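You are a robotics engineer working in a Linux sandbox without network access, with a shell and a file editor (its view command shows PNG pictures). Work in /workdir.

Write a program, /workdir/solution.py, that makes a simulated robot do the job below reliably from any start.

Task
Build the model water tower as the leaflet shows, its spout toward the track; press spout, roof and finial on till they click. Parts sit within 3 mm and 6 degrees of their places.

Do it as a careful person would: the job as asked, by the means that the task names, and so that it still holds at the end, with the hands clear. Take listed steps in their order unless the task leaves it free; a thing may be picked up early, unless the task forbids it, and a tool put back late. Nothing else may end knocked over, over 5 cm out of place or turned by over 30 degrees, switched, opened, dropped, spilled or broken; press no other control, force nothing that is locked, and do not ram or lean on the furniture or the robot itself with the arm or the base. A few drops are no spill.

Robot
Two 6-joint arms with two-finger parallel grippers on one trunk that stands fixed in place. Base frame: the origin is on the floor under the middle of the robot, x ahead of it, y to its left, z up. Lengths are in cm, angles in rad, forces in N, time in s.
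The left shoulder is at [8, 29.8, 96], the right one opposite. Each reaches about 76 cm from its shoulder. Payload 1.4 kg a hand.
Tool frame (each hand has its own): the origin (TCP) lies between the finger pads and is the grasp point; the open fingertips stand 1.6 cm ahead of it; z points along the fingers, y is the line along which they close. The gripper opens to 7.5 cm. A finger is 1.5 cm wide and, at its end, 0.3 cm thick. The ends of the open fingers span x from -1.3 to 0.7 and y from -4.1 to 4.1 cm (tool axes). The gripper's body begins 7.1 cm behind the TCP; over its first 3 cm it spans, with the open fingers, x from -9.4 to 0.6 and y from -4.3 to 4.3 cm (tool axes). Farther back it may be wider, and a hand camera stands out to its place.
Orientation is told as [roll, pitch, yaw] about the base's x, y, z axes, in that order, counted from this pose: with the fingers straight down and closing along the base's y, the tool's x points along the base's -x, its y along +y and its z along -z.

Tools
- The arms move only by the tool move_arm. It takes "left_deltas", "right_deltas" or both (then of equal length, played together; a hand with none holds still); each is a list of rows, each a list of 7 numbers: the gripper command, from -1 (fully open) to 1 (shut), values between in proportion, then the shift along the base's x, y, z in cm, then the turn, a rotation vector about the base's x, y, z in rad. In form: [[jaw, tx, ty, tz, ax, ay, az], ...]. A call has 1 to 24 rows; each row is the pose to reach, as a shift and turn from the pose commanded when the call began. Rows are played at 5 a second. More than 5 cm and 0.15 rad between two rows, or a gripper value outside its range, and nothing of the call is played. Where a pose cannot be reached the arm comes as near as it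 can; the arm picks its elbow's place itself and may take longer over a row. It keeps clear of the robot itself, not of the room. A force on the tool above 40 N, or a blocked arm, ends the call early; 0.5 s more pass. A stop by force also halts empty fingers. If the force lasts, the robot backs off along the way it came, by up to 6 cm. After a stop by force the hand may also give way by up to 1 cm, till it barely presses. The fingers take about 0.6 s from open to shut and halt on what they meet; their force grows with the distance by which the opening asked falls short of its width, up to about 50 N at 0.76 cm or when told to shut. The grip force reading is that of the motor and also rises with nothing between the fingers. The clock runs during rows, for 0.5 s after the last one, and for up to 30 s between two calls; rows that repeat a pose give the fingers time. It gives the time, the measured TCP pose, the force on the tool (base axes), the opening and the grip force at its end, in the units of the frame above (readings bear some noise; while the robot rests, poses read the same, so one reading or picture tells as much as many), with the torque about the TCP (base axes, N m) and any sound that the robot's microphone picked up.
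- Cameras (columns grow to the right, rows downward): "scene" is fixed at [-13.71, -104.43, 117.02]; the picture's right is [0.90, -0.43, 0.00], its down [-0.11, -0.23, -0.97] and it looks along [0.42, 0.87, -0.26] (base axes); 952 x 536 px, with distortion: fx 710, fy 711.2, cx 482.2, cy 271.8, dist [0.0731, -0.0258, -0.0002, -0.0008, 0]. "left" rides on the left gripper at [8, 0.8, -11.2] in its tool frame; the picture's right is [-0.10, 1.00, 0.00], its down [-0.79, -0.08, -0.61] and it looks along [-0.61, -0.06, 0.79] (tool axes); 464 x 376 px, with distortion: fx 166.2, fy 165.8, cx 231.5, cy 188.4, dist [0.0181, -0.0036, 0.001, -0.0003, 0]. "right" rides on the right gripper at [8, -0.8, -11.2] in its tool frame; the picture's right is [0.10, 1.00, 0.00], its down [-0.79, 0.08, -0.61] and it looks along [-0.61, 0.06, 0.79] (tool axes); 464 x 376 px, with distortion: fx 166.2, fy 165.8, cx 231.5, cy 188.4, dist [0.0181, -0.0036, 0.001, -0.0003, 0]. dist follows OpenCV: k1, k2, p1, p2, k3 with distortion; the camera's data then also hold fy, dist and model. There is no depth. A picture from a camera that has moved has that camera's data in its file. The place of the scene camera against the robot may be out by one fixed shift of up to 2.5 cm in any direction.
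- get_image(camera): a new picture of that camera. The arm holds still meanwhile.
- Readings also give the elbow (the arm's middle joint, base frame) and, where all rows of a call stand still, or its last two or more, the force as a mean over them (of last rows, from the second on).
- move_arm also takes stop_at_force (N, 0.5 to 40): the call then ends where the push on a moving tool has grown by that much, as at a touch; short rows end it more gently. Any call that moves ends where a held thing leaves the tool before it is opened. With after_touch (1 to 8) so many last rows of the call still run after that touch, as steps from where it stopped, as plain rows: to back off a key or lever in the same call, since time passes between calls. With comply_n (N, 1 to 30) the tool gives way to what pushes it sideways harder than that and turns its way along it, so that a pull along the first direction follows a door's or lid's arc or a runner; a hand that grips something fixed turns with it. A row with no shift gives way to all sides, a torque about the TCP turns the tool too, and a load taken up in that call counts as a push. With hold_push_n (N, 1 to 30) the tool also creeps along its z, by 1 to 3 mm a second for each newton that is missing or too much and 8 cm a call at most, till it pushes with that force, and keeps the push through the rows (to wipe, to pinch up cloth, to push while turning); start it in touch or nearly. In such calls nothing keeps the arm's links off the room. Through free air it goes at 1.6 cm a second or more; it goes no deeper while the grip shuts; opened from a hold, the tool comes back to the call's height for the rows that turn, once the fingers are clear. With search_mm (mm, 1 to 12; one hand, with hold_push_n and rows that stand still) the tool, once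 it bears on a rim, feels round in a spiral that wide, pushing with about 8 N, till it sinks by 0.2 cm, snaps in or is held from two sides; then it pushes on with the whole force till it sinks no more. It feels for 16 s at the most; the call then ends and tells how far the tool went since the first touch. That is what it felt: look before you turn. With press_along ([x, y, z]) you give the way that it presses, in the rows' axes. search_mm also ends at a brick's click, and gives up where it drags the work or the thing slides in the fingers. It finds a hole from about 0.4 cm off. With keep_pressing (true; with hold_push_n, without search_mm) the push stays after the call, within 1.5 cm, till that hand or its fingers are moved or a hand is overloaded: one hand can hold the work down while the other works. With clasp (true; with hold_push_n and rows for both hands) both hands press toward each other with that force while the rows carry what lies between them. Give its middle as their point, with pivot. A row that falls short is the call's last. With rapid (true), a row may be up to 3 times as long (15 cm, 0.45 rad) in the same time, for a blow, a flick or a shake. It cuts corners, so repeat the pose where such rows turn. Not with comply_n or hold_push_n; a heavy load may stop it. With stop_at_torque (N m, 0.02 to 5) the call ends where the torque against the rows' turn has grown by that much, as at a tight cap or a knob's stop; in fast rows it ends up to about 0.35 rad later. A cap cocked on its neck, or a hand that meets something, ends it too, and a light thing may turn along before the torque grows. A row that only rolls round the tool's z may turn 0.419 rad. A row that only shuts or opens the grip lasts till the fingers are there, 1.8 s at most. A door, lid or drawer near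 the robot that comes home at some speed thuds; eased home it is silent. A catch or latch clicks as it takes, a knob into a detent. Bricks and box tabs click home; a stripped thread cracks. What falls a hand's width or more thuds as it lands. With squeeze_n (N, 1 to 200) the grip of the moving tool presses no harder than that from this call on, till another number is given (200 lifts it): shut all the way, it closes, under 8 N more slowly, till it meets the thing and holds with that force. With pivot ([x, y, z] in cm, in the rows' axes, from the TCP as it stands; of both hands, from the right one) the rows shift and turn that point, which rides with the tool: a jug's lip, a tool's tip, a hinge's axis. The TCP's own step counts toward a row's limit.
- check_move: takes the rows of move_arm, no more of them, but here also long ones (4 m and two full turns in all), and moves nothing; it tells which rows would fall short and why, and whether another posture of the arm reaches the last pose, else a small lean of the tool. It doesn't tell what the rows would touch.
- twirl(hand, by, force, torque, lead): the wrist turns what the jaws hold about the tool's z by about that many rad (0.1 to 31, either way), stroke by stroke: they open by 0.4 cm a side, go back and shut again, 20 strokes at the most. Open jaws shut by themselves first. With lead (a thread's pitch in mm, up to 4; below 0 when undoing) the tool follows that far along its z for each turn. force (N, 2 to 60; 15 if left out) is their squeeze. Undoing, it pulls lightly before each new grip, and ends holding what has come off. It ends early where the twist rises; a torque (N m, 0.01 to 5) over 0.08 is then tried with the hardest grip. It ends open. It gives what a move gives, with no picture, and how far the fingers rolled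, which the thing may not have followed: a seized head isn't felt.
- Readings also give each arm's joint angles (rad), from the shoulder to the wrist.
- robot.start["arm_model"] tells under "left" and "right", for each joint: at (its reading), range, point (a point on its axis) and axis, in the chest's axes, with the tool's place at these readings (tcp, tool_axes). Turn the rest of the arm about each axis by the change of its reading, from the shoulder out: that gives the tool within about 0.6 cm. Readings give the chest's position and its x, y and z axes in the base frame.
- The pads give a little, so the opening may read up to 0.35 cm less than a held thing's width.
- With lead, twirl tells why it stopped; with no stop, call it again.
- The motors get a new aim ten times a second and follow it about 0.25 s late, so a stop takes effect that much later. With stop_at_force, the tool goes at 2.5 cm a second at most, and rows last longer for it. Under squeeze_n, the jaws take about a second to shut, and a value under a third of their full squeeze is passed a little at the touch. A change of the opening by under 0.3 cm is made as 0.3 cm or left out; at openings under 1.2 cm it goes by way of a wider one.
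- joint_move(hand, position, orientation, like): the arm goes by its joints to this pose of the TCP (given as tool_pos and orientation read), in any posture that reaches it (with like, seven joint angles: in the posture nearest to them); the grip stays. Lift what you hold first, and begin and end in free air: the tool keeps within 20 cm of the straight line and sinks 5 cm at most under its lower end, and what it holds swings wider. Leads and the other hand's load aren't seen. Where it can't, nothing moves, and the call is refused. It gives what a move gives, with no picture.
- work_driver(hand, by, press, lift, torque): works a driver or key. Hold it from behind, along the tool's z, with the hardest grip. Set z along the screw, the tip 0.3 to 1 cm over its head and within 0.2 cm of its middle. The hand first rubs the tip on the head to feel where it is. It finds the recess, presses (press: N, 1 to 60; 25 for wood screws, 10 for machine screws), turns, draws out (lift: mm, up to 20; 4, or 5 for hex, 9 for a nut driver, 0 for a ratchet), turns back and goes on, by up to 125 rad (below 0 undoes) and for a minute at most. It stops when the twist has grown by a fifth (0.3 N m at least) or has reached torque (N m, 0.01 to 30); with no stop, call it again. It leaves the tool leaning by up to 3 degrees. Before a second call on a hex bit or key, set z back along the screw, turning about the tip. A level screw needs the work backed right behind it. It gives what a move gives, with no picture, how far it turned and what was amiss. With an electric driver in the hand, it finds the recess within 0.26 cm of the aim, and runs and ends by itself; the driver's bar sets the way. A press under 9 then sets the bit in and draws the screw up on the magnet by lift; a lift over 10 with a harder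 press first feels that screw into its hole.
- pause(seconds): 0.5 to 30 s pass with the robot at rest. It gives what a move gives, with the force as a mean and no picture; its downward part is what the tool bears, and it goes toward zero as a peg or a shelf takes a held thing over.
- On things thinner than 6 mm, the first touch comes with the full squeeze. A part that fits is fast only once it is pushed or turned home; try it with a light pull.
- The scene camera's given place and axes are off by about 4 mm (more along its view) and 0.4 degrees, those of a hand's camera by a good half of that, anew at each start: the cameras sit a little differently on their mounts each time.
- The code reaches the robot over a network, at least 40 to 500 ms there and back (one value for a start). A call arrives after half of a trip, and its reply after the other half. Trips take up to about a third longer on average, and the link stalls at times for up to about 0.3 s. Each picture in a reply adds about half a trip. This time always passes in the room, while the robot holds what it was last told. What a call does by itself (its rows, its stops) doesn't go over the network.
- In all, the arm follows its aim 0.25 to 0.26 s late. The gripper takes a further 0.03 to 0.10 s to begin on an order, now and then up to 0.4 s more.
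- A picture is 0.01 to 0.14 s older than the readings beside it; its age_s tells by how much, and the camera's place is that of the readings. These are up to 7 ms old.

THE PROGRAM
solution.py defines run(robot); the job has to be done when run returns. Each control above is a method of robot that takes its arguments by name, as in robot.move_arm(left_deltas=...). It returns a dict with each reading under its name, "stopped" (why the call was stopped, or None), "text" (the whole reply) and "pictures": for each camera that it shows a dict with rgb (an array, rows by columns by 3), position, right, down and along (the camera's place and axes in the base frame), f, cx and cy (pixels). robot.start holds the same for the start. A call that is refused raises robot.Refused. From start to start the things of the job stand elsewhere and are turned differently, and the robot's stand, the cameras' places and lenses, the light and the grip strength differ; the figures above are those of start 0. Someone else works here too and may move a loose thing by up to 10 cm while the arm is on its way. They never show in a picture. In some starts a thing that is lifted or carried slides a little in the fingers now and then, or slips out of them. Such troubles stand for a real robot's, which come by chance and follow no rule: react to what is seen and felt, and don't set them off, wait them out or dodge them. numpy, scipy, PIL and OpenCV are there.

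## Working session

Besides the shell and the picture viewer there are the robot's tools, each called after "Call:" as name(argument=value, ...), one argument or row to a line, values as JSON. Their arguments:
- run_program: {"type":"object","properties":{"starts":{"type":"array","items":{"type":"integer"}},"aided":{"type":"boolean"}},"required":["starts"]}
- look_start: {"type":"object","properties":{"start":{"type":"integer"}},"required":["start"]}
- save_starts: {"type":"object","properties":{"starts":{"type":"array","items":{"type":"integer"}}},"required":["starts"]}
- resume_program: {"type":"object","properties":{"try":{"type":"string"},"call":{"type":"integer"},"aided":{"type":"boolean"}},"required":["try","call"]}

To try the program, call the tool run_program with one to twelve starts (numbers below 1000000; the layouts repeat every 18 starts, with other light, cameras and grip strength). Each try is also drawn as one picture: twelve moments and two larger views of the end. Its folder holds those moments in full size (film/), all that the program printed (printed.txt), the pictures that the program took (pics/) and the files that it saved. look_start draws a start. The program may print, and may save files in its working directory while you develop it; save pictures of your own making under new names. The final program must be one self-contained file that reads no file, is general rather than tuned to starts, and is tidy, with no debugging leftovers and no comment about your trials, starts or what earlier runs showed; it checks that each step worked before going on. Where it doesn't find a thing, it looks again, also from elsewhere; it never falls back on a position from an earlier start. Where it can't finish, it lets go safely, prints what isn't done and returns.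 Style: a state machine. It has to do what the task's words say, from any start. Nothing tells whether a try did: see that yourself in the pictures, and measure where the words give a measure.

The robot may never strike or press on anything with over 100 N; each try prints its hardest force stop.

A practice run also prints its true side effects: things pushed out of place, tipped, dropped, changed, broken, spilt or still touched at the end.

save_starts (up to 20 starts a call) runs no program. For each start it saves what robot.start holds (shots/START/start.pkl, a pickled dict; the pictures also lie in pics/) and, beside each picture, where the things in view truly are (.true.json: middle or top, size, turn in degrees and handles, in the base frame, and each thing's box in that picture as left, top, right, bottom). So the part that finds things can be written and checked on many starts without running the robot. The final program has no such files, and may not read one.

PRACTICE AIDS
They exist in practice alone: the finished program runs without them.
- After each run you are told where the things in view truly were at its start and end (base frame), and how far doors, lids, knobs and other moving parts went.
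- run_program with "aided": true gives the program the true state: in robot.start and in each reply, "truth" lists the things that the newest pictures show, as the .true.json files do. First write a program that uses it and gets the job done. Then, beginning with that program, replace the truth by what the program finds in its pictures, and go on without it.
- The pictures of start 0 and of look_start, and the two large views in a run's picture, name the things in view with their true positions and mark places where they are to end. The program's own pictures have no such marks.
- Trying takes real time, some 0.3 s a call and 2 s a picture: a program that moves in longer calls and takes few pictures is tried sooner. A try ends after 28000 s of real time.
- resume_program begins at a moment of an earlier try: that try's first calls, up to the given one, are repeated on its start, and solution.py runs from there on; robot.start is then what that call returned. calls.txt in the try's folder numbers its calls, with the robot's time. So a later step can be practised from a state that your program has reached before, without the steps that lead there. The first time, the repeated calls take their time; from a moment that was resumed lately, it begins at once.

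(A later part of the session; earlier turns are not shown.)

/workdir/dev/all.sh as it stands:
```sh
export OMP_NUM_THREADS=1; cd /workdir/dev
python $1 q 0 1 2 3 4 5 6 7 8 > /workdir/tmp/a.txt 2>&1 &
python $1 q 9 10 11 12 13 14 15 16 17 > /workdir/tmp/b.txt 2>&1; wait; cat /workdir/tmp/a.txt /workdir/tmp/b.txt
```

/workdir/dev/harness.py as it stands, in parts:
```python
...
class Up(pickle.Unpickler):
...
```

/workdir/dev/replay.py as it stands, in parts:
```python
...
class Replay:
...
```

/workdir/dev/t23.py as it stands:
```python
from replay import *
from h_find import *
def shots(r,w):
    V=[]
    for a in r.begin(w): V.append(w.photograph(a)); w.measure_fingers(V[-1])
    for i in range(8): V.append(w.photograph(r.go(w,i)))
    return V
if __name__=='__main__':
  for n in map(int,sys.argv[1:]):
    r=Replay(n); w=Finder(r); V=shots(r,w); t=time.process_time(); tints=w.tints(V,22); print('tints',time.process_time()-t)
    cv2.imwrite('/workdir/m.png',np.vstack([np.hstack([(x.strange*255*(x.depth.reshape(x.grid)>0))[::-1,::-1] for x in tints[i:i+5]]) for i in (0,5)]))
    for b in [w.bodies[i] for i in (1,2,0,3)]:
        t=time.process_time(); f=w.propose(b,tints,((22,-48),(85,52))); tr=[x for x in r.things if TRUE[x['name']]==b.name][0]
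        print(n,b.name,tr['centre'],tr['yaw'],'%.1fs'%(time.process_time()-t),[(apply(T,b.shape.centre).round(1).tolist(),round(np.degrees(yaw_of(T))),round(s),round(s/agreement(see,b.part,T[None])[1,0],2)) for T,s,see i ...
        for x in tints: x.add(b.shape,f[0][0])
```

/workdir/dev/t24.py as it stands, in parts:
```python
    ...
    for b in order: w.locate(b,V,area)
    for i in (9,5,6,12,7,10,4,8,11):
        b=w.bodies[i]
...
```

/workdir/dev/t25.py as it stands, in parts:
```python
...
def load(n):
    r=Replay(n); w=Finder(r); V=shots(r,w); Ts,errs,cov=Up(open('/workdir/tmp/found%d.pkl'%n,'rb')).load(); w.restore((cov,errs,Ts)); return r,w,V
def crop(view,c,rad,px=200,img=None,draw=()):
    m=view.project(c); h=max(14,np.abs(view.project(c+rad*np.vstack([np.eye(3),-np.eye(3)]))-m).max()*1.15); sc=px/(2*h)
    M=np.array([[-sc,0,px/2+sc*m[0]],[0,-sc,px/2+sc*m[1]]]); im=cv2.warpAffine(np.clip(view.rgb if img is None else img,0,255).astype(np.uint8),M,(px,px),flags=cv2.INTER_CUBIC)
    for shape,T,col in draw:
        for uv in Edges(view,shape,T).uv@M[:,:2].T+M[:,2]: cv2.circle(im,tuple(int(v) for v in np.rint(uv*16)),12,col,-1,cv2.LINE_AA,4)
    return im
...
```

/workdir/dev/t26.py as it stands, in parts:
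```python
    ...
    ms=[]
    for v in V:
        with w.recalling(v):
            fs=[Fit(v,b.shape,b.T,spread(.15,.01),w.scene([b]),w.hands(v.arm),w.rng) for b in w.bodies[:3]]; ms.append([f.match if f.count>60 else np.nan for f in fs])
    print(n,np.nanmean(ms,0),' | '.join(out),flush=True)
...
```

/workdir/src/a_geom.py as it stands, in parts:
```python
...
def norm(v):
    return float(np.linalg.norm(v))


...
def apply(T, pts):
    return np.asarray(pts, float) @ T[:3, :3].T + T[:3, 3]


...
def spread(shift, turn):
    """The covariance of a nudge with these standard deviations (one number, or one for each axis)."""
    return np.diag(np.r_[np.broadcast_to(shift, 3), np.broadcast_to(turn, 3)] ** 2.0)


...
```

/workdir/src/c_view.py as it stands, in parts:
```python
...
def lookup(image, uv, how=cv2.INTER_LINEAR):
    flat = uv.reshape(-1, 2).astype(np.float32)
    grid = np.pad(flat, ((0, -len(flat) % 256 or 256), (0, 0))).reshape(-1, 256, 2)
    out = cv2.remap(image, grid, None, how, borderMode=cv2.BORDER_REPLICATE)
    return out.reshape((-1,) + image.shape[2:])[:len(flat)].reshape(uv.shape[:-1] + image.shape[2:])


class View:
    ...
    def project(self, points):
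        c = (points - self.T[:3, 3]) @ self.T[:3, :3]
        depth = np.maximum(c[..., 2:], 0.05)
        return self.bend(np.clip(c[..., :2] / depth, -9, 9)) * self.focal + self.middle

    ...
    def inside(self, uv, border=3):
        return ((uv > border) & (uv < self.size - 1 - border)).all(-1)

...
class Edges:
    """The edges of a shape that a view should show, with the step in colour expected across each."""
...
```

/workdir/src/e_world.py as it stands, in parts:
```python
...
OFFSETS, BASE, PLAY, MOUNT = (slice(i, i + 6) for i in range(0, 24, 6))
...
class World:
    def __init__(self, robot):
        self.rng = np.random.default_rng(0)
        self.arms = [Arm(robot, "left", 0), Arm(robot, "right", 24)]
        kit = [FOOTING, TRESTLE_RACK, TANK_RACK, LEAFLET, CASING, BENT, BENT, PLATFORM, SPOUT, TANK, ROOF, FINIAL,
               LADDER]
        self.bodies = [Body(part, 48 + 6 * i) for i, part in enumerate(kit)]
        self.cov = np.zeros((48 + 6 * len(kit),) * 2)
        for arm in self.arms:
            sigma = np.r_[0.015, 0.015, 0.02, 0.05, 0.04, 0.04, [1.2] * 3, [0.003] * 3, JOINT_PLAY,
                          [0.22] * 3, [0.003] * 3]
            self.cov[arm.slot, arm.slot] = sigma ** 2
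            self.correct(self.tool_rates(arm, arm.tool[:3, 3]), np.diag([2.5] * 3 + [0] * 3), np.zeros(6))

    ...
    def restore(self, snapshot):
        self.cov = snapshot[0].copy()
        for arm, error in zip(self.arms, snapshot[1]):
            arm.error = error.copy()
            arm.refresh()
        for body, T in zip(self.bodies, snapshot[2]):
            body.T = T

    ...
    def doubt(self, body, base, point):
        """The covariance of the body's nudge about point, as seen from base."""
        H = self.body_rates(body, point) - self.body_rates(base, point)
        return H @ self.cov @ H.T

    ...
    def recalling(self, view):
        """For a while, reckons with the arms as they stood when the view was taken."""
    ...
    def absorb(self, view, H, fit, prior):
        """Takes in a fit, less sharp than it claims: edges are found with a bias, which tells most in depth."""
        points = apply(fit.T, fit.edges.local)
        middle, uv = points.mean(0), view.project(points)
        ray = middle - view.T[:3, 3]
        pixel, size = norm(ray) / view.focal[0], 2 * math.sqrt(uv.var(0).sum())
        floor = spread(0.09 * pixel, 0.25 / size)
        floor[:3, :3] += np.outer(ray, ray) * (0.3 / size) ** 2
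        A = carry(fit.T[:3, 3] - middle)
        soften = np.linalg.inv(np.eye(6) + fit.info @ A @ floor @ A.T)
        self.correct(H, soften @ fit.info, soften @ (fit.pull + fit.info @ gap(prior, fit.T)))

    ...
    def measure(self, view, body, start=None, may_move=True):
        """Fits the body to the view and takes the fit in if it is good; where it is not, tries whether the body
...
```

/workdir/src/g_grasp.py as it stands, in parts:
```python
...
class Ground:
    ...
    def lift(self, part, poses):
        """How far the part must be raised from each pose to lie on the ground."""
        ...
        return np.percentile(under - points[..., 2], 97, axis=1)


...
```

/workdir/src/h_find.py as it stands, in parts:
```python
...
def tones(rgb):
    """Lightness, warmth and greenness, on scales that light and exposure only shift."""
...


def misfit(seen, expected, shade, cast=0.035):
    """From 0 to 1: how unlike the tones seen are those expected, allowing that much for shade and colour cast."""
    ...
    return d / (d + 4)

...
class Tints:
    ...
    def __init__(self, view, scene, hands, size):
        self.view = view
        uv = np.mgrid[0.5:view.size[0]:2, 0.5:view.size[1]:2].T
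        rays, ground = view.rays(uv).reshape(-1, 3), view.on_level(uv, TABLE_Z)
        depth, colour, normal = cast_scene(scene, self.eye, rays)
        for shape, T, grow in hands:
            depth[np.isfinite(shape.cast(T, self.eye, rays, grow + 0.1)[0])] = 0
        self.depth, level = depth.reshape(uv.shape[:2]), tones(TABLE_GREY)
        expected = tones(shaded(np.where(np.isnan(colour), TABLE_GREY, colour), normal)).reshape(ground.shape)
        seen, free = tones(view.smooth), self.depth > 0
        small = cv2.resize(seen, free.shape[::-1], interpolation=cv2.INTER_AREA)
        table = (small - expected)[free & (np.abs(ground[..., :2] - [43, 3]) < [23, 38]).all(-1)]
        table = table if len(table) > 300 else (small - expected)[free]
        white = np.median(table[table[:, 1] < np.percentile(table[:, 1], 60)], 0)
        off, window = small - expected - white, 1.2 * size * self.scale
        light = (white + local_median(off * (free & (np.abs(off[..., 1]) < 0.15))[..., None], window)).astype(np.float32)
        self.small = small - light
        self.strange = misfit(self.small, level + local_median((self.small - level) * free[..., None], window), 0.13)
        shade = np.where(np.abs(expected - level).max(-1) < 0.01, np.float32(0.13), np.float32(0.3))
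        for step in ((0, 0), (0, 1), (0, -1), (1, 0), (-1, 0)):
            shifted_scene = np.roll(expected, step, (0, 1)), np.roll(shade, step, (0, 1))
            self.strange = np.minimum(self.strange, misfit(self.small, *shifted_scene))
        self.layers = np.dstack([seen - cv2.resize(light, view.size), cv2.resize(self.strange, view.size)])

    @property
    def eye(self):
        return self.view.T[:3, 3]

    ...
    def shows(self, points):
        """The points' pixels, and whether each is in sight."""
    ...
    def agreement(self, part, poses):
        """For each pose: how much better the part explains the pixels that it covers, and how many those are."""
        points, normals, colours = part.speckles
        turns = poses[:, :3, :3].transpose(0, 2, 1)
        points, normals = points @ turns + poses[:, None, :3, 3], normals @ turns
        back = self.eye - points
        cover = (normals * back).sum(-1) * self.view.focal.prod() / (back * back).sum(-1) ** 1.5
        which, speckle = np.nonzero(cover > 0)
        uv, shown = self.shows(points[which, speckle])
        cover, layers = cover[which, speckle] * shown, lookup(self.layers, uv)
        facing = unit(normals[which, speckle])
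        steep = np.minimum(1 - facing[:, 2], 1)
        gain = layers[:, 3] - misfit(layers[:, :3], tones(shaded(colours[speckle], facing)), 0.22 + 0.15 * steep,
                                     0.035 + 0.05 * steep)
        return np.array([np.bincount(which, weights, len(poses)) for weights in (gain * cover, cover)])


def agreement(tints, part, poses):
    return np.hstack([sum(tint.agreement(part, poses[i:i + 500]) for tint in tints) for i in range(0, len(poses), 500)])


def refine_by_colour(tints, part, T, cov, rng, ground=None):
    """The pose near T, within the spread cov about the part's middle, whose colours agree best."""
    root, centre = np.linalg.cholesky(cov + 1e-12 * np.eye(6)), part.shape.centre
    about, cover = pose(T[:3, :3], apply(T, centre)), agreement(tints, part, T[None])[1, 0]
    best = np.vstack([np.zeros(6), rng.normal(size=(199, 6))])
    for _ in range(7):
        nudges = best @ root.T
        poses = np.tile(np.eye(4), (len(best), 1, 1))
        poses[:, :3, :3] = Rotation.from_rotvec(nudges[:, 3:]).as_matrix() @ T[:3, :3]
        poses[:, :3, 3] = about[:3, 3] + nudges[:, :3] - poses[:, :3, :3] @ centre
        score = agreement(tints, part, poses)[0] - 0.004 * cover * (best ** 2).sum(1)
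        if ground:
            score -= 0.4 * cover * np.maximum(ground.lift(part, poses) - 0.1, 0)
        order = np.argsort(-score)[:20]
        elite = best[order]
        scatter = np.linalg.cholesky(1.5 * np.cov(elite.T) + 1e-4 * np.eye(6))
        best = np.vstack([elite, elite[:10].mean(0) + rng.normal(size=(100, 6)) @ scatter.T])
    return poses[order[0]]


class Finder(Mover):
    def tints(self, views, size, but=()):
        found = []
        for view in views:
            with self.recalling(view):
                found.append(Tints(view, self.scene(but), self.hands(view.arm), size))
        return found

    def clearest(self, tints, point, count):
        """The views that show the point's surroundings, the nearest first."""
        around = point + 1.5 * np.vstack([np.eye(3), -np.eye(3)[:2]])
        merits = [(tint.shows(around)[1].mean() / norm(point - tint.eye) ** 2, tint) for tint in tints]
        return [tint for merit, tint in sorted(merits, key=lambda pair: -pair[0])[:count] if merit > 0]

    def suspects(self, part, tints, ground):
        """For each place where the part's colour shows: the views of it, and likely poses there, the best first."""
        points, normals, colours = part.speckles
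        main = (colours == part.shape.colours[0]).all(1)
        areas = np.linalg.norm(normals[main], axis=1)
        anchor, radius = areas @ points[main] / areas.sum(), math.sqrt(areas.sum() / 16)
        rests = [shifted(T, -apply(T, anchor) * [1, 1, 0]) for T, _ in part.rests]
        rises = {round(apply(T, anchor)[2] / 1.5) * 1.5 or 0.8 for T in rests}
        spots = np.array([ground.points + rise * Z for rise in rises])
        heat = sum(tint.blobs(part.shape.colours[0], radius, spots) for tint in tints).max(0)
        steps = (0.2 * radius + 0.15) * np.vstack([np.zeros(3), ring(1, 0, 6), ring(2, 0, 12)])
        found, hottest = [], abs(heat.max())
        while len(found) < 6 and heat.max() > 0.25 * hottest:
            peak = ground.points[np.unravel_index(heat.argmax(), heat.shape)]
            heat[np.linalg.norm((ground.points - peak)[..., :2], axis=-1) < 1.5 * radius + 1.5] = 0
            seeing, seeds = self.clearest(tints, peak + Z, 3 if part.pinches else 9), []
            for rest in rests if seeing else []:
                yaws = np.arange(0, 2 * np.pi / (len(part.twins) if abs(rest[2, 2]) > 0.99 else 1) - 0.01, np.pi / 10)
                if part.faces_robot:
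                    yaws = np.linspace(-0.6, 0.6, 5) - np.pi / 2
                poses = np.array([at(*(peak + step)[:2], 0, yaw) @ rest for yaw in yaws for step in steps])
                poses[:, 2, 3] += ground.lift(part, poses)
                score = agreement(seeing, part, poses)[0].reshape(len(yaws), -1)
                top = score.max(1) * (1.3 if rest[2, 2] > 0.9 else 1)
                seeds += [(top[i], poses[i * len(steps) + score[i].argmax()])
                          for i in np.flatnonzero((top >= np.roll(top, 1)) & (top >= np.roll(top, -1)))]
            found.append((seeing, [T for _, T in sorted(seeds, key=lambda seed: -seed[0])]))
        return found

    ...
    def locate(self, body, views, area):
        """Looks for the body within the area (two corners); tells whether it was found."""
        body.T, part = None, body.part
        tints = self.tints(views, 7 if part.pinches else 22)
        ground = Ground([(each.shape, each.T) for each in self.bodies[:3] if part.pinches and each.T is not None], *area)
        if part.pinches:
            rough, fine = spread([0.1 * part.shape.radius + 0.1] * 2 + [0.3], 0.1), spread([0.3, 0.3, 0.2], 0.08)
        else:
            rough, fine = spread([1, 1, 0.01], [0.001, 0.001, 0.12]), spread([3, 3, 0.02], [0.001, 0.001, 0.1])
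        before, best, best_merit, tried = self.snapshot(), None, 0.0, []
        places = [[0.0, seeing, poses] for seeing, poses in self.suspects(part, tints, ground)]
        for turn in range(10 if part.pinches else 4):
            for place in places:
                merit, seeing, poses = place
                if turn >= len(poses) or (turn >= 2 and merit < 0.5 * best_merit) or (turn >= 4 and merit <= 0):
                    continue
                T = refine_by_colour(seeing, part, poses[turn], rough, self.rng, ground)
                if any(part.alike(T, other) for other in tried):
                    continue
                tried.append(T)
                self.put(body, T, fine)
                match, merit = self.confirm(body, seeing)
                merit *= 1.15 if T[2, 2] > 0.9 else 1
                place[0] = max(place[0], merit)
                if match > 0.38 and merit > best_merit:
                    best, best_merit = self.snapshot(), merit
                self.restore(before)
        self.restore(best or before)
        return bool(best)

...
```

```bash
cd /workdir/dev; export OMP_NUM_THREADS=1; cat > t28.py <<'E'
# one body's search given the reference state of the rest
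from t25 import *
rows=[]
for arg in sys.argv[1:]:
    n,i=map(int,arg.split(':')); r=Replay(n); w=Finder(r); V=shots(r,w); Ts,errs,cov=Up(open('/workdir/tmp/ref%d.pkl'%n,'rb')).load(); w.restore((cov,errs,Ts)); b=w.bodies[i]; ref=b.T; c=b.centre
    if i==3:
        for x in w.bodies[4:]: x.T=None
    print(arg,b.name,c,ref[2,:3]); w.locate(b,V,((20,w.bodies[1].T[1,3]-18),(68 if i>3 else 88,w.bodies[2].T[1,3]+22))); got=b.T; print('  ->',got is not None and (b.centre,got[2,:3])); b.T=None
    tints=w.tints(V,7 if i>3 else 22); row=[]
    for t in (w.clearest(tints,c,3)*3)[:3]:
        g=t.layers[...,3]-np.minimum(misfit(t.layers[...,:3],tones(b.shape.colours[0]),.25),misfit(t.layers[...,:3],tones(b.shape.colours[0]*.5),.3,.06)); g=np.dstack([128+127*g]*3); rad=min(b.shape.radius,12)
        row+=[crop(t.view,c,rad),crop(t.view,c,rad,img=g),crop(t.view,c,rad,draw=[(b.shape,ref,(255,0,255))]+([(b.shape,got,(0,255,0))] if got is not None else []))]
    rows.append(np.hstack(row))
cv2.imwrite('/workdir/m.png',np.vstack(rows)[...,::-1])
E
(python t24.py 0 | grep -E "footing|rack" | cut -c1-200 > ../tmp/a.txt &  python t28.py 11:3 14:3 15:3 2:4 13:7 13:11 | cut -c1-170 | awk '/^[0-9]/{k=0} {k++; if(k<8||/->/)print}' > ../tmp/b.txt; wait); cat ../tmp/a.txt ../tmp/b.txt
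```

```text
       footing [56.39 13.29 72.99] [-0. -0.  1.] 0.76/302 0.77/292 0.74/225 0.75/111 0.82/200 0.74/209 0.76/181 share 0.54 ev 706 + 437
       footing [57.61 12.51 72.99] [0. 0. 1.] 0.36/261! 0.37/220! 0.47/73 0.37/229! 0.78/20 0.43/197 0.36/185! 0.51/102 0.42/164! share 0.39 ev -10 + 321
       footing [56.83 13.5  72.99] [-0. -0.  1.] 0.47/287 0.46/278! 0.48/217 0.48/176 0.49/159 0.44/173 share 0.42 ev 166 + 287
       footing [83.34 24.2  72.99] [-0. -0.  1.] 0.17/83! 0.24/114! 0.14/164! 0.22/161! 0.14/142! 0.15/116! share 0.33 ev -152 + 60
       footing [60.89 11.22 72.98] [0. 0. 1.] 0.11/276! 0.25/241! 0.16/194! 0.28/59! 0.18/149! 0.15/175! 0.54/169 share 0.43 ev -174 + 283
       footing [82.84 21.51 72.99] [0. 0. 1.] 0.24/137! 0.15/109! 0.14/124! 0.14/153! 0.15/124! share 0.34 ev -129 + 58
       footing [58.87 11.48 72.99] [-0.  0.  1.] 0.40/258! 0.38/265! 0.38/230! 0.43/93 0.49/196 0.24/192! 0.37/128! share 0.43 ev -40 + 313
       footing [56.3  12.65 72.99] [-0.  0.  1.] 0.76/303! 0.74/225! 0.28/81! 0.77/292! 0.32/41! 0.18/171! 0.73/210 0.75/113 0.76/181 share 0.41 ev 305 + 379
       footing [60.48 12.48 73.  ] [-0.  0.  1.] 0.76/302! 0.77/292! 0.49/191 0.73/224! 0.75/181! 0.74/179! share 0.45 ev 215 + 288
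       footing [86.35 25.56 72.98] [ 0. -0.  1.] 0.15/108! 0.18/145! 0.14/172! 0.22/163! 0.12/159! 0.16/132! share 0.33 ev -179 + 57
       footing [61.94 16.36 72.98] [0. 0. 1.] 0.11/253! 0.14/246! 0.14/221! 0.18/84! 0.16/246! 0.15/197! 0.17/174! share 0.32 ev -303 + 192
       footing [82.32 21.38 72.99] [0. 0. 1.] 0.29/126! 0.22/80! 0.21/184! 0.22/133! 0.21/135! share 0.37 ev -107 + 60
       footing [54.96 13.41 72.99] [ 0. -0.  1.] 0.47/287 0.46/278! 0.50/211 0.58/85 0.56/175 0.50/191 0.53/170 share 0.30 ev 232 + 257
       footing [56.66 12.3  72.99] [-0.  0.  1.] 0.12/285! 0.14/194! 0.24/74! 0.25/247! 0.29/31! 0.20/154! 0.47/173 0.56/85 0.53/160 share 0.34 ev -101 + 308
       footing [57.94 12.41 72.99] [ 0. -0.  1.] 0.33/278! 0.41/296! 0.41/198! 0.53/104 0.41/194! 0.37/185! 0.47/166! share 0.41 ev -58 + 317
       footing [59.13 11.59 73.  ] [-0.  0.  1.] 0.10/255! 0.18/218! 0.23/65! 0.16/250! 0.26/53! 0.18/245! 0.19/186! 0.27/98! 0.46/175 share 0.45 ev -240 + 346
       trestle rack [ 49.22 -13.1   72.79] [ 0. -0.  1.] 0.50/230 0.38/264! 0.51/219 0.48/188 0.47/323 0.49/124 0.48/285 0.44/241 share 0.60 ev 271 + 1146
       trestle rack [46.97 36.41 72.8 ] [ 0. -0.  1.] 0.31/227! 0.31/229! 0.36/234! 0.39/230! 0.45/114 0.41/180! share 0.53 ev -79 + 809
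       trestle rack [ 49.33 -12.95  72.79] [ 0. -0.  1.] 0.50/230 0.47/323 0.40/262! 0.51/220 0.48/286 0.44/241 0.46/78 0.49/124 share 0.59 ev 255 + 1040
       trestle rack [47.6 37.8 72.8] [0. 0. 1.] 0.08/245! 0.39/229! 0.15/193! 0.37/233! 0.32/103! 0.42/182 share 0.49 ev -124 + 673
       trestle rack [ 49.25 -13.22  72.8 ] [ 0. -0.  1.] 0.50/230 0.40/262! 0.51/220 0.48/323 0.48/285 0.44/241 0.48/188 share 0.59 ev 255 + 1081
       trestle rack [43.36 -9.67 72.81] [0. 0. 1.] 0.69/239! 0.64/293! 0.08/244! 0.21/107! 0.64/205! 0.21/210! 0.68/310! 0.20/147! share 0.16 ev -40 + 318
       tank rack [47.21 36.67 72.81] [-0. -0.  1.] 0.60/124 0.58/133 0.54/162 0.54/174 0.87/55 0.62/120 share 0.60 ev 224 + 873
       tank rack [43.39 37.54 72.8 ] [0. 0. 1.] 0.11/144! 0.10/164! 0.12/226! 0.10/165! 0.12/71! share 0.39 ev -180 + 526
       tank rack [ 47.12 -13.12  72.79] [-0.  0.  1.] 0.60/110 0.46/37 0.67/94 0.73/61 0.58/113 0.58/94 0.57/99 0.68/137 0.60/81 share 0.07 ev 260 + 75
0 45s dz -7 -12 -5 -51 -21 5 -2 10 -4 | ooting 0.86 t0 y-2 | e rack 0.73 t0 y-1 | eaflet 1.67 t0 y-3 | casing 1.26 t-2 y0 | bent 0.77 t1 y-1 | bent 0.63 t1 y0 | atform 0.60 t-0 y-1 | spout 0.46 t-0 y0
11:3 leaflet [73.5   -4.183 85.3  ] [0. 0. 1.]
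       leaflet [66.852 -4.969 85.222] [ 0. -0.  1.] 0.32/51! 0.21/76! 0.45/57 0.26/108! share 0.26 ev -26 + 445
       leaflet [74.653 -7.78  85.22 ] [-0.001  0.     1.   ] 0.57/82 0.23/51! 0.30/99! share 0.48 ev 2 + 346
       leaflet [87.496  8.013 85.216] [0. 0. 1.] 0.60/118! 0.46/58 share 0.60 ev 17 + 146
       leaflet [13.529 -0.738 85.212] [-0.  0.  1.] 0.00/0! 0.15/7! 0.32/26! 0.38/29! share 0.10 ev -6 + 49
       leaflet [14.151 21.741 85.214] [0. 0. 1.] 0.36/32! 0.00/0! 0.25/20! 0.18/9! share 0.09 ev -7 + 44
       leaflet [59.735 -8.012 85.218] [ 0. -0.  1.] 0.12/89! 0.28/65! 0.13/80! 0.12/52! 0.14/60! share 0.14 ev -71 + 342
  -> (array([87.496,  8.013, 85.216]), array([0., 0., 1.]))
14:3 leaflet [75.502  7.57  85.3  ] [0. 0. 1.]
       leaflet [67.889  5.494 85.215] [-0.    -0.001  1.   ] 0.43/81 0.04/57! 0.18/120! 0.35/78! share 0.29 ev -35 + 470
       leaflet [76.466 11.723 85.209] [-0.     0.001  1.   ] 0.51/94 0.58/98 0.52/107 0.68/62! 0.09/29! share 0.51 ev 71 + 595
       leaflet [80.962 -9.568 85.214] [0. 0. 1.] 0.16/44! 0.37/120! 0.25/94! share 0.48 ev -33 + 242
       leaflet [16.784 -7.17  85.209] [-0. -0.  1.] 0.00/0! 0.00/0! 0.47/9 0.15/20! 0.00/0! share -0.14 ev -3 + -87
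       leaflet [75.057  9.152 85.217] [0. 0. 1.] 0.13/80! 0.56/102 0.42/43 0.42/116! 0.33/59! share 0.58 ev 3 + 686
       leaflet [90.03  41.914 85.216] [-0.  0.  1.] 0.18/90! 0.15/67! 0.13/206! 0.32/174! 0.13/108! share 0.22 ev -121 + 172
  -> (array([76.466, 11.723, 85.209]), array([-0.   ,  0.001,  1.   ]))
15:3 leaflet [80.2  0.9 85.3] [0. 0. 1.]
       leaflet [79.374  1.937 85.214] [-0.  0.  1.] 0.44/42 0.40/49! 0.59/110 0.45/96 share 0.60 ev 48 + 392
       leaflet [80.473  1.461 85.213] [0. 0. 1.] 0.63/110 0.82/39 0.63/173! share 0.62 ev 69 + 273
       leaflet [81.013 -9.989 85.214] [ 0. -0.  1.] 0.68/88 0.37/53! 0.50/100 share 0.42 ev 49 + 219
       leaflet [19.616 12.414 85.218] [0. 0. 1.] 0.16/11! 0.00/0! 0.33/22! 0.16/11! share -0.01 ev -7 + -14
       leaflet [ 15.884 -21.793  85.219] [-0.001  0.     1.   ] 0.07/13! 0.11/38! 0.21/63! share 0.04 ev -23 + 15
       leaflet [58.488 -3.121 85.213] [0. 0. 1.] 0.12/80! 0.11/64! 0.41/49! 0.17/70! 0.14/80! 0.21/160! 0.15/61! 0.10/26! share 0.05 ev -114 + 173
  -> (array([79.374,  1.937, 85.214]), array([-0.,  0.,  1.]))
2:4 frost casing [ 37.801 -33.91   76.104] [-0.  0.  1.]
       frost casing [ 64.082 -15.538  75.925] [-0.08  -0.035  0.996] 0.49/31 0.19/14! 0.27/15! share 0.34 ev 1 + 10
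       frost casing [63.682  0.915 75.523] [-0.015  0.022  1.   ] 0.41/26! 0.29/21! 0.28/24! share 0.25 ev -7 + 9
       frost casing [ 37.668 -33.949  76.089] [-0.006 -0.001  1.   ] 0.70/44 0.64/39 0.00/0! share 0.42 ev 31 + 15
       frost casing [19.793 35.563 75.776] [0.125 0.152 0.98 ] 0.17/47! 0.00/0! share 0.23 ev -9 + 3
       frost casing [ 63.803 -15.333  75.924] [-0.302  0.033  0.953] 0.32/31! 0.27/26! 0.49/16 share 0.25 ev -4 + 9
       frost casing [63.865  1.094 75.664] [ 0.019  0.192 -0.981] 0.44/25 0.38/22! 0.36/24! share 0.17 ev -0 + 6
  -> (array([ 37.668, -33.949,  76.089]), array([-0.006, -0.001,  1.   ]))
13:7 platform [34.089 26.1   73.425] [ 0.    -0.008  1.   ]
       platform [32.907 25.545 73.361] [-0.008  0.075  0.997] 0.14/135! 0.42/129! 0.32/118! share 0.18 ev -48 + 32
       platform [34.064 26.051 73.455] [ 0.005 -0.014  1.   ] 0.67/115 0.80/152 0.77/118 share 0.26 ev 175 + 46
       platform [33.607 25.567 73.639] [ 0.001 -0.065  0.998] 0.15/134! 0.11/165! 0.12/97! share 0.22 ev -89 + 41
       platform [34.025 25.623 72.825] [ 0.006  0.01  -1.   ] 0.14/85! 0.18/114! 0.20/73! share 0.23 ev -53 + 46
       platform [34.192 26.191 72.717] [-0.016 -0.08  -0.997] 0.15/110! 0.16/119! 0.19/103! share 0.20 ev -66 + 39
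       platform [33.563 26.002 73.595] [-0.018 -0.086  0.996] 0.11/119! 0.12/136! 0.18/134! share 0.18 ev -85 + 33
  -> (array([34.064, 26.051, 73.455]), array([ 0.005, -0.014,  1.   ]))
13:11 finial [33.6 40.5 73.1] [0. 0. 1.]
       finial [33.592 40.429 73.406] [-0.027 -0.046  0.999] 0.63/17 0.51/16 0.48/14 share 0.47 ev 12 + 3
       finial [20.954  2.06  73.278] [ 0.032 -0.108  0.994] 0.20/24! 0.07/20! 0.12/19! share 0.25 ev -14 + 2
       finial [30.139  3.    72.587] [ 0.173  0.985 -0.003] 0.19/12! 0.22/11! 0.28/10! share -0.05 ev -5 + -1
       finial [31.127 13.737 72.57 ] [0.189 0.98  0.064] 0.25/14! 0.29/14! 0.31/17! share -0.04 ev -6 + -0
       finial [21.01  -0.109 72.563] [0.22  0.972 0.077] 0.12/26! 0.40/31! 0.11/26! share 0.29 ev -14 + 3
       finial [21.063  4.735 72.561] [0.199 0.977 0.075] 0.13/29! 0.14/24! 0.09/25! share -0.08 ev -18 + -1
  -> (array([33.592, 40.429, 73.406]), array([-0.027, -0.046,  0.999]))
```

View /workdir/m.png

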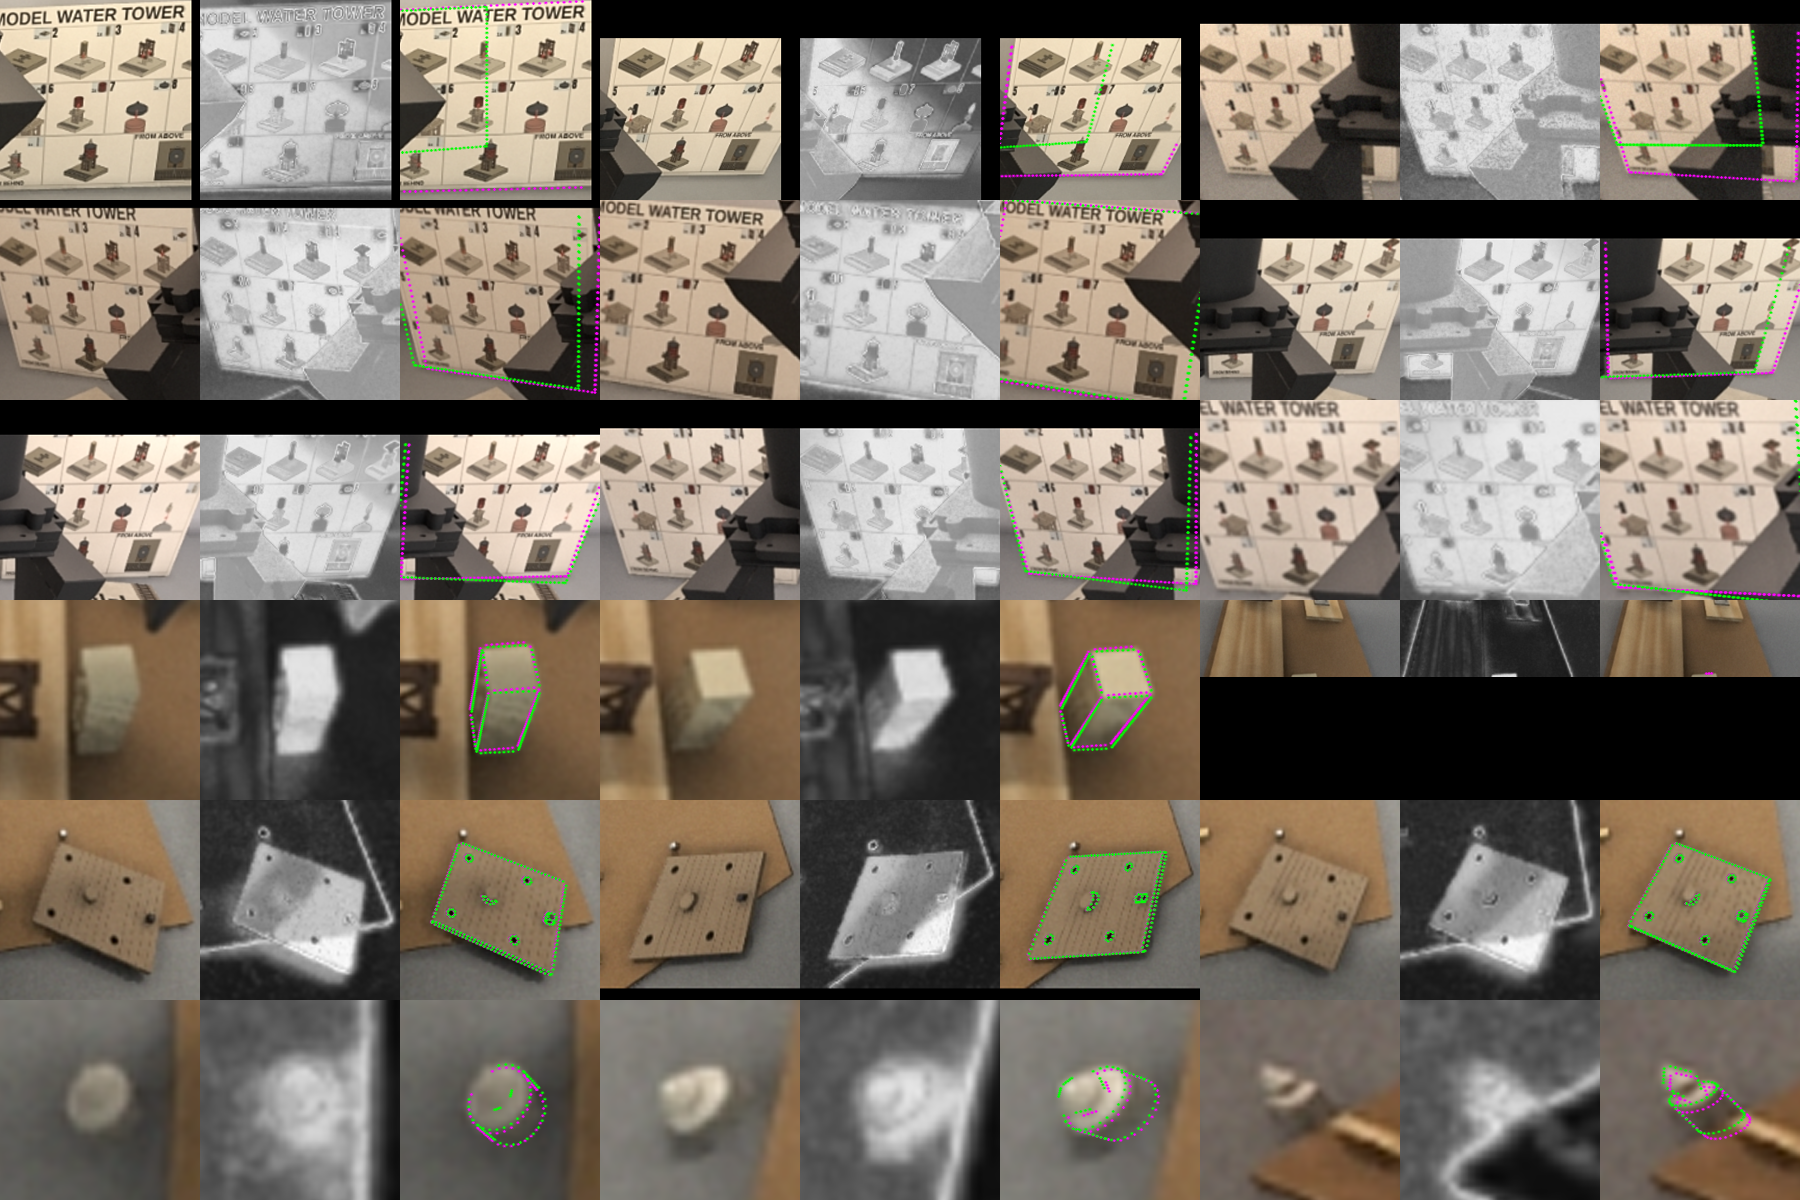

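```bash
cd /workdir; python - <<'E'
def sub(f,a,b,n=1):
    s=open(f).read(); assert a in s,(f,a); open(f,'w').write(s.replace(a,b,n))
sub('src/e_world.py','''        """Takes in a fit, less sharp than it claims: edges are found with a bias, which tells most in depth."""''','''        """Takes in a fit, less sharp than it claims: edges are found with a bias, which tells most in depth,
        and the filter is only nearly linear while the joints' offsets are still in doubt."""''')
sub('src/e_world.py','''        floor = spread(0.09 * pixel, 0.25 / size)
''','''        doubt = self.cov.diagonal()[view.arm.slot[OFFSETS]].sum()
        floor = spread(0.09 * pixel, 0.25 / size) + spread(2 * doubt * norm(ray), 2 * doubt)
''')
f='src/h_find.py'
sub(f,'''seeing, seeds = self.clearest(tints, peak + Z, 3 if part.pinches else 9), []''','''seeing, seeds = self.clearest(tints, peak + Z, 3 if part.pinches else None), []''')
sub(f,'''        """The views that show the point's surroundings, the nearest first."""''','''        """So many of the views that show the point's surroundings, the nearest first; with no count, all views."""''')
sub(f,'[:count] if merit > 0]','[:count] if merit > 0 or not count]')
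sub(f,"rough, fine = spread([1, 1, 0.01], [0.001, 0.001, 0.12])","rough, fine = spread([0.01 * part.shape.radius ** 2] * 2 + [0.01], [0.001, 0.001, 0.12])")
sub(f,"for turn in range(10 if part.pinches else 4):","for turn in range(10 if part.pinches else 4):")
sub(f,"(turn >= 2 and merit < 0.5 * best_merit)","(turn >= (2 if part.pinches else 1) and merit < 0.5 * best_merit)")
s=open('dev/t24.py').read()
s=s.replace("    for i in (9,5","    for v in V:\n        with w.recalling(v): [w.measure(v,b,may_move=False) for b in w.bodies[:3] if b.T is not None]\n    for i in (9,5")
open('dev/t24.py','w').write(s)
E
time bash dev/all.sh t24.py
```

```text
0 47s dz -2 -6 -3 -27 -12 -4 -3 9 -3 | finial 0.04 t-14 y0
1 49s dz -1 -5 -6 -1 -13 -17 -1 2 1
2 42s dz -211 -6 -6 6 12 10 1 32 -4 | casing 33.31 t97 y-15
3 42s dz 16 -5 1 -20 -12 -2 -2 -5 -4 | casing 0.24 t179 y0 | atform 0.32 t-1 y-0
4 44s dz -9 -5 -5 -15 -20 -3 5 -0 3
5 46s dz -0 -7 -9 -90 -10 -6 -11 12 2 | atform 0.19 t179 y-0
6 45s dz -10 -5 -6 11 -6 -6 2 3 3 | casing 0.33 t0 y-1
7 43s dz 1 -7 -2 166 -9 -11 -2 -10 1 | atform 48.85 t101 y-95 | ladder 0.14 t0 y4
8 48s dz 22 -11 -2 -23 32 -7 -11 -4 -1 | casing 0.37 t-1 y0
9 47s dz 8 -2 -6 -18 -2 -2 -2 4 0
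10 47s dz 4 -4 -6 -23 -8 -16 -15 7 3
11 44s dz -5 -3 -4 -18 -39 -7 1 -14 1
12 45s dz 10 -10 -7 0 -11 -8 -1 10 1
13 45s dz -9 -5 -3 2 -4 -13 4 30 0
14 44s dz -17 -5 -3 0 2 -10 -3 17 -4 | casing 0.06 t-9 y0
15 44s dz -12 -5 -6 -5 -1 -17 -22 -2 -1 | eaflet 2.19 t0 y-4
16 42s dz 1 -7 -3 -3 78 -4 -14 10 3 | spout 14.95 t-7 y0 | finial 0.16 t-4 y0
17 45s dz 5 -13 -1 -1 -7 3 -4 -5 -1
real	6m50.337s
user	13m27.964s
sys	0m5.937s
```

```bash
cd /workdir; python - <<'E'
def sub(f,a,b,n=1):
    s=open(f).read(); assert a in s,(f,a); open(f,'w').write(s.replace(a,b,n))
f='src/h_find.py'
sub(f,'''cv2.resize(self.strange, view.size)])
''','''cv2.resize(self.strange, view.size)])
        du, dv = view.du / (view.smooth + 20), view.dv / (view.smooth + 20)
        grain = np.dstack([(du * du - dv * dv).sum(2), 2 * (du * dv).sum(2)])
        self.ridges = cv2.GaussianBlur(grain / ((du * du + dv * dv).sum(2, keepdims=True) + 0.004), (0, 0), 1.1)
''')
sub(f,'''def agreement(tints, part, poses):''','''    def alignment(self, edges, poses):
        """For each pose: how many of the edges run along ridges of the picture."""
        step = len(edges.local) // 70 + 1
        uv = self.view.project(edges.local[::step] @ poses[:, :3, :3].transpose(0, 2, 1) + poses[:, None, :3, 3])
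        nu, nv = edges.normals[::step].T
        along = (lookup(self.ridges, uv) * np.column_stack([nu * nu - nv * nv, 2 * nu * nv])).sum(-1)
        return (along * self.view.inside(uv)) @ edges.weights[::step] * step


def agreement(tints, part, poses):''')
sub(f,'''for weights in (gain * cover, cover)])


    def alignment''','''for weights in (gain * cover, cover)])

    def alignment''')
s=open(f).read(); i=s.index('def refine_by_colour'); j=s.index('class Finder')
s=s[:i]+'''def refine(tints, part, T, cov, rng, ground=None):
    """The pose near T, within the spread cov about the part's middle, whose colours and outline agree best."""
    root, centre = np.linalg.cholesky(cov + 1e-12 * np.eye(6)), part.shape.centre
    cover, outlines = agreement(tints, part, T[None])[1, 0], []
    for tint in tints:
        edges = Edges(tint.view, part.shape, T)
        edges.weights *= tint.shows(apply(T, edges.local))[1]
        outlines.append(edges)
    best = np.vstack([np.zeros(6), rng.normal(size=(249, 6)) * rng.uniform(0.4, 1.2, (249, 1))])
    for _ in range(8):
        nudges = best @ root.T
        poses = np.tile(np.eye(4), (len(best), 1, 1))
        poses[:, :3, :3] = Rotation.from_rotvec(nudges[:, 3:]).as_matrix() @ T[:3, :3]
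        poses[:, :3, 3] = apply(T, centre) + nudges[:, :3] - poses[:, :3, :3] @ centre
        score = agreement(tints, part, poses)[0] - 0.004 * cover * (best ** 2).sum(1)
        score += 12 * sum(tint.alignment(edges, poses) for tint, edges in zip(tints, outlines))
        if ground:
            score -= 0.4 * cover * np.maximum(ground.lift(part, poses) - 0.1, 0)
        order = np.argsort(-score)[:20]
        elite = best[order]
        scatter = np.linalg.cholesky(0.7 * np.cov(elite.T) + 1e-4 * np.eye(6))
        best = np.vstack([elite, np.repeat(elite[:10], 10, 0) + rng.normal(size=(100, 6)) @ scatter.T])
    return poses[order[0]]


'''+s[j:]
s=s.replace('refine_by_colour','refine')
s=s.replace('''        steps = (0.2 * radius''','''        if part.pinches and self.leaflet.T is not None:
            across, behind, _ = apply(inv(self.leaflet.T), ground.points).transpose(2, 0, 1)
            heat[(behind > -1.5) & (np.abs(across) < 22)] = 0
        steps = (0.2 * radius''')
open(f,'w').write(s)
sub('src/e_world.py','''        self.cov = np.zeros((48''','''        self.footing, self.trestle_rack, self.tank_rack, self.leaflet = self.bodies[:4]
        self.cov = np.zeros((48''')
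E
time bash dev/all.sh t24.py
```

```text
0 62s dz -7 -5 -2 -5 -7 -8 -7 -4 -6 | finial 0.18 t-5 y0
1 66s dz -9 -5 -4 4 7 -18 -5 3 0
2 54s dz 20 -7 -6 0 5 5 -6 30 1
3 56s dz 23 -6 -1 -17 -19 -6 -13 -11 -3
4 55s dz -2 -4 -5 -17 -4 2 7 8 1
5 62s dz -5 -8 -8 -19 -8 -7 -8 18 1 | finial 0.06 t-5 y0
6 52s dz -9 -5 -7 1 -1 -11 -7 12 2
7 62s dz -5 -6 -1 -3 -24 -13 -13 -27 3 | ladder 0.12 t0 y4
8 57s dz 13 -11 -3 -15 11 -8 -5 1 -1
9 58s dz -3 -2 -8 -21 -10 -3 -8 7 -2
10 62s dz -2 -4 -6 -8 -10 -14 -15 2 5
11 62s dz -5 -4 -4 -16 -58 -8 -9 -6 1 | eaflet 2.83 t0 y0 | spout 0.32 t1 y0
12 57s dz 20 -10 -7 6 -12 -8 0 13 2
13 58s dz -7 -6 -5 -3 -9 -20 -12 44 1 | tank 0.31 t2 y0 | finial 0.09 t21 y0
14 52s dz -21 -5 -3 12 3 -9 -1 -4 -3 | casing 0.01 t-9 y0
15 62s dz -17 -4 -3 -10 4 -21 -10 18 0 | casing 0.25 t179 y0
16 57s dz 3 -8 -3 -4 -10 -2 -11 13 2
17 52s dz -7 -15 -2 3 17 1 -6 4 -0
real	8m53.612s
user	17m23.707s
sys	0m7.251s
```

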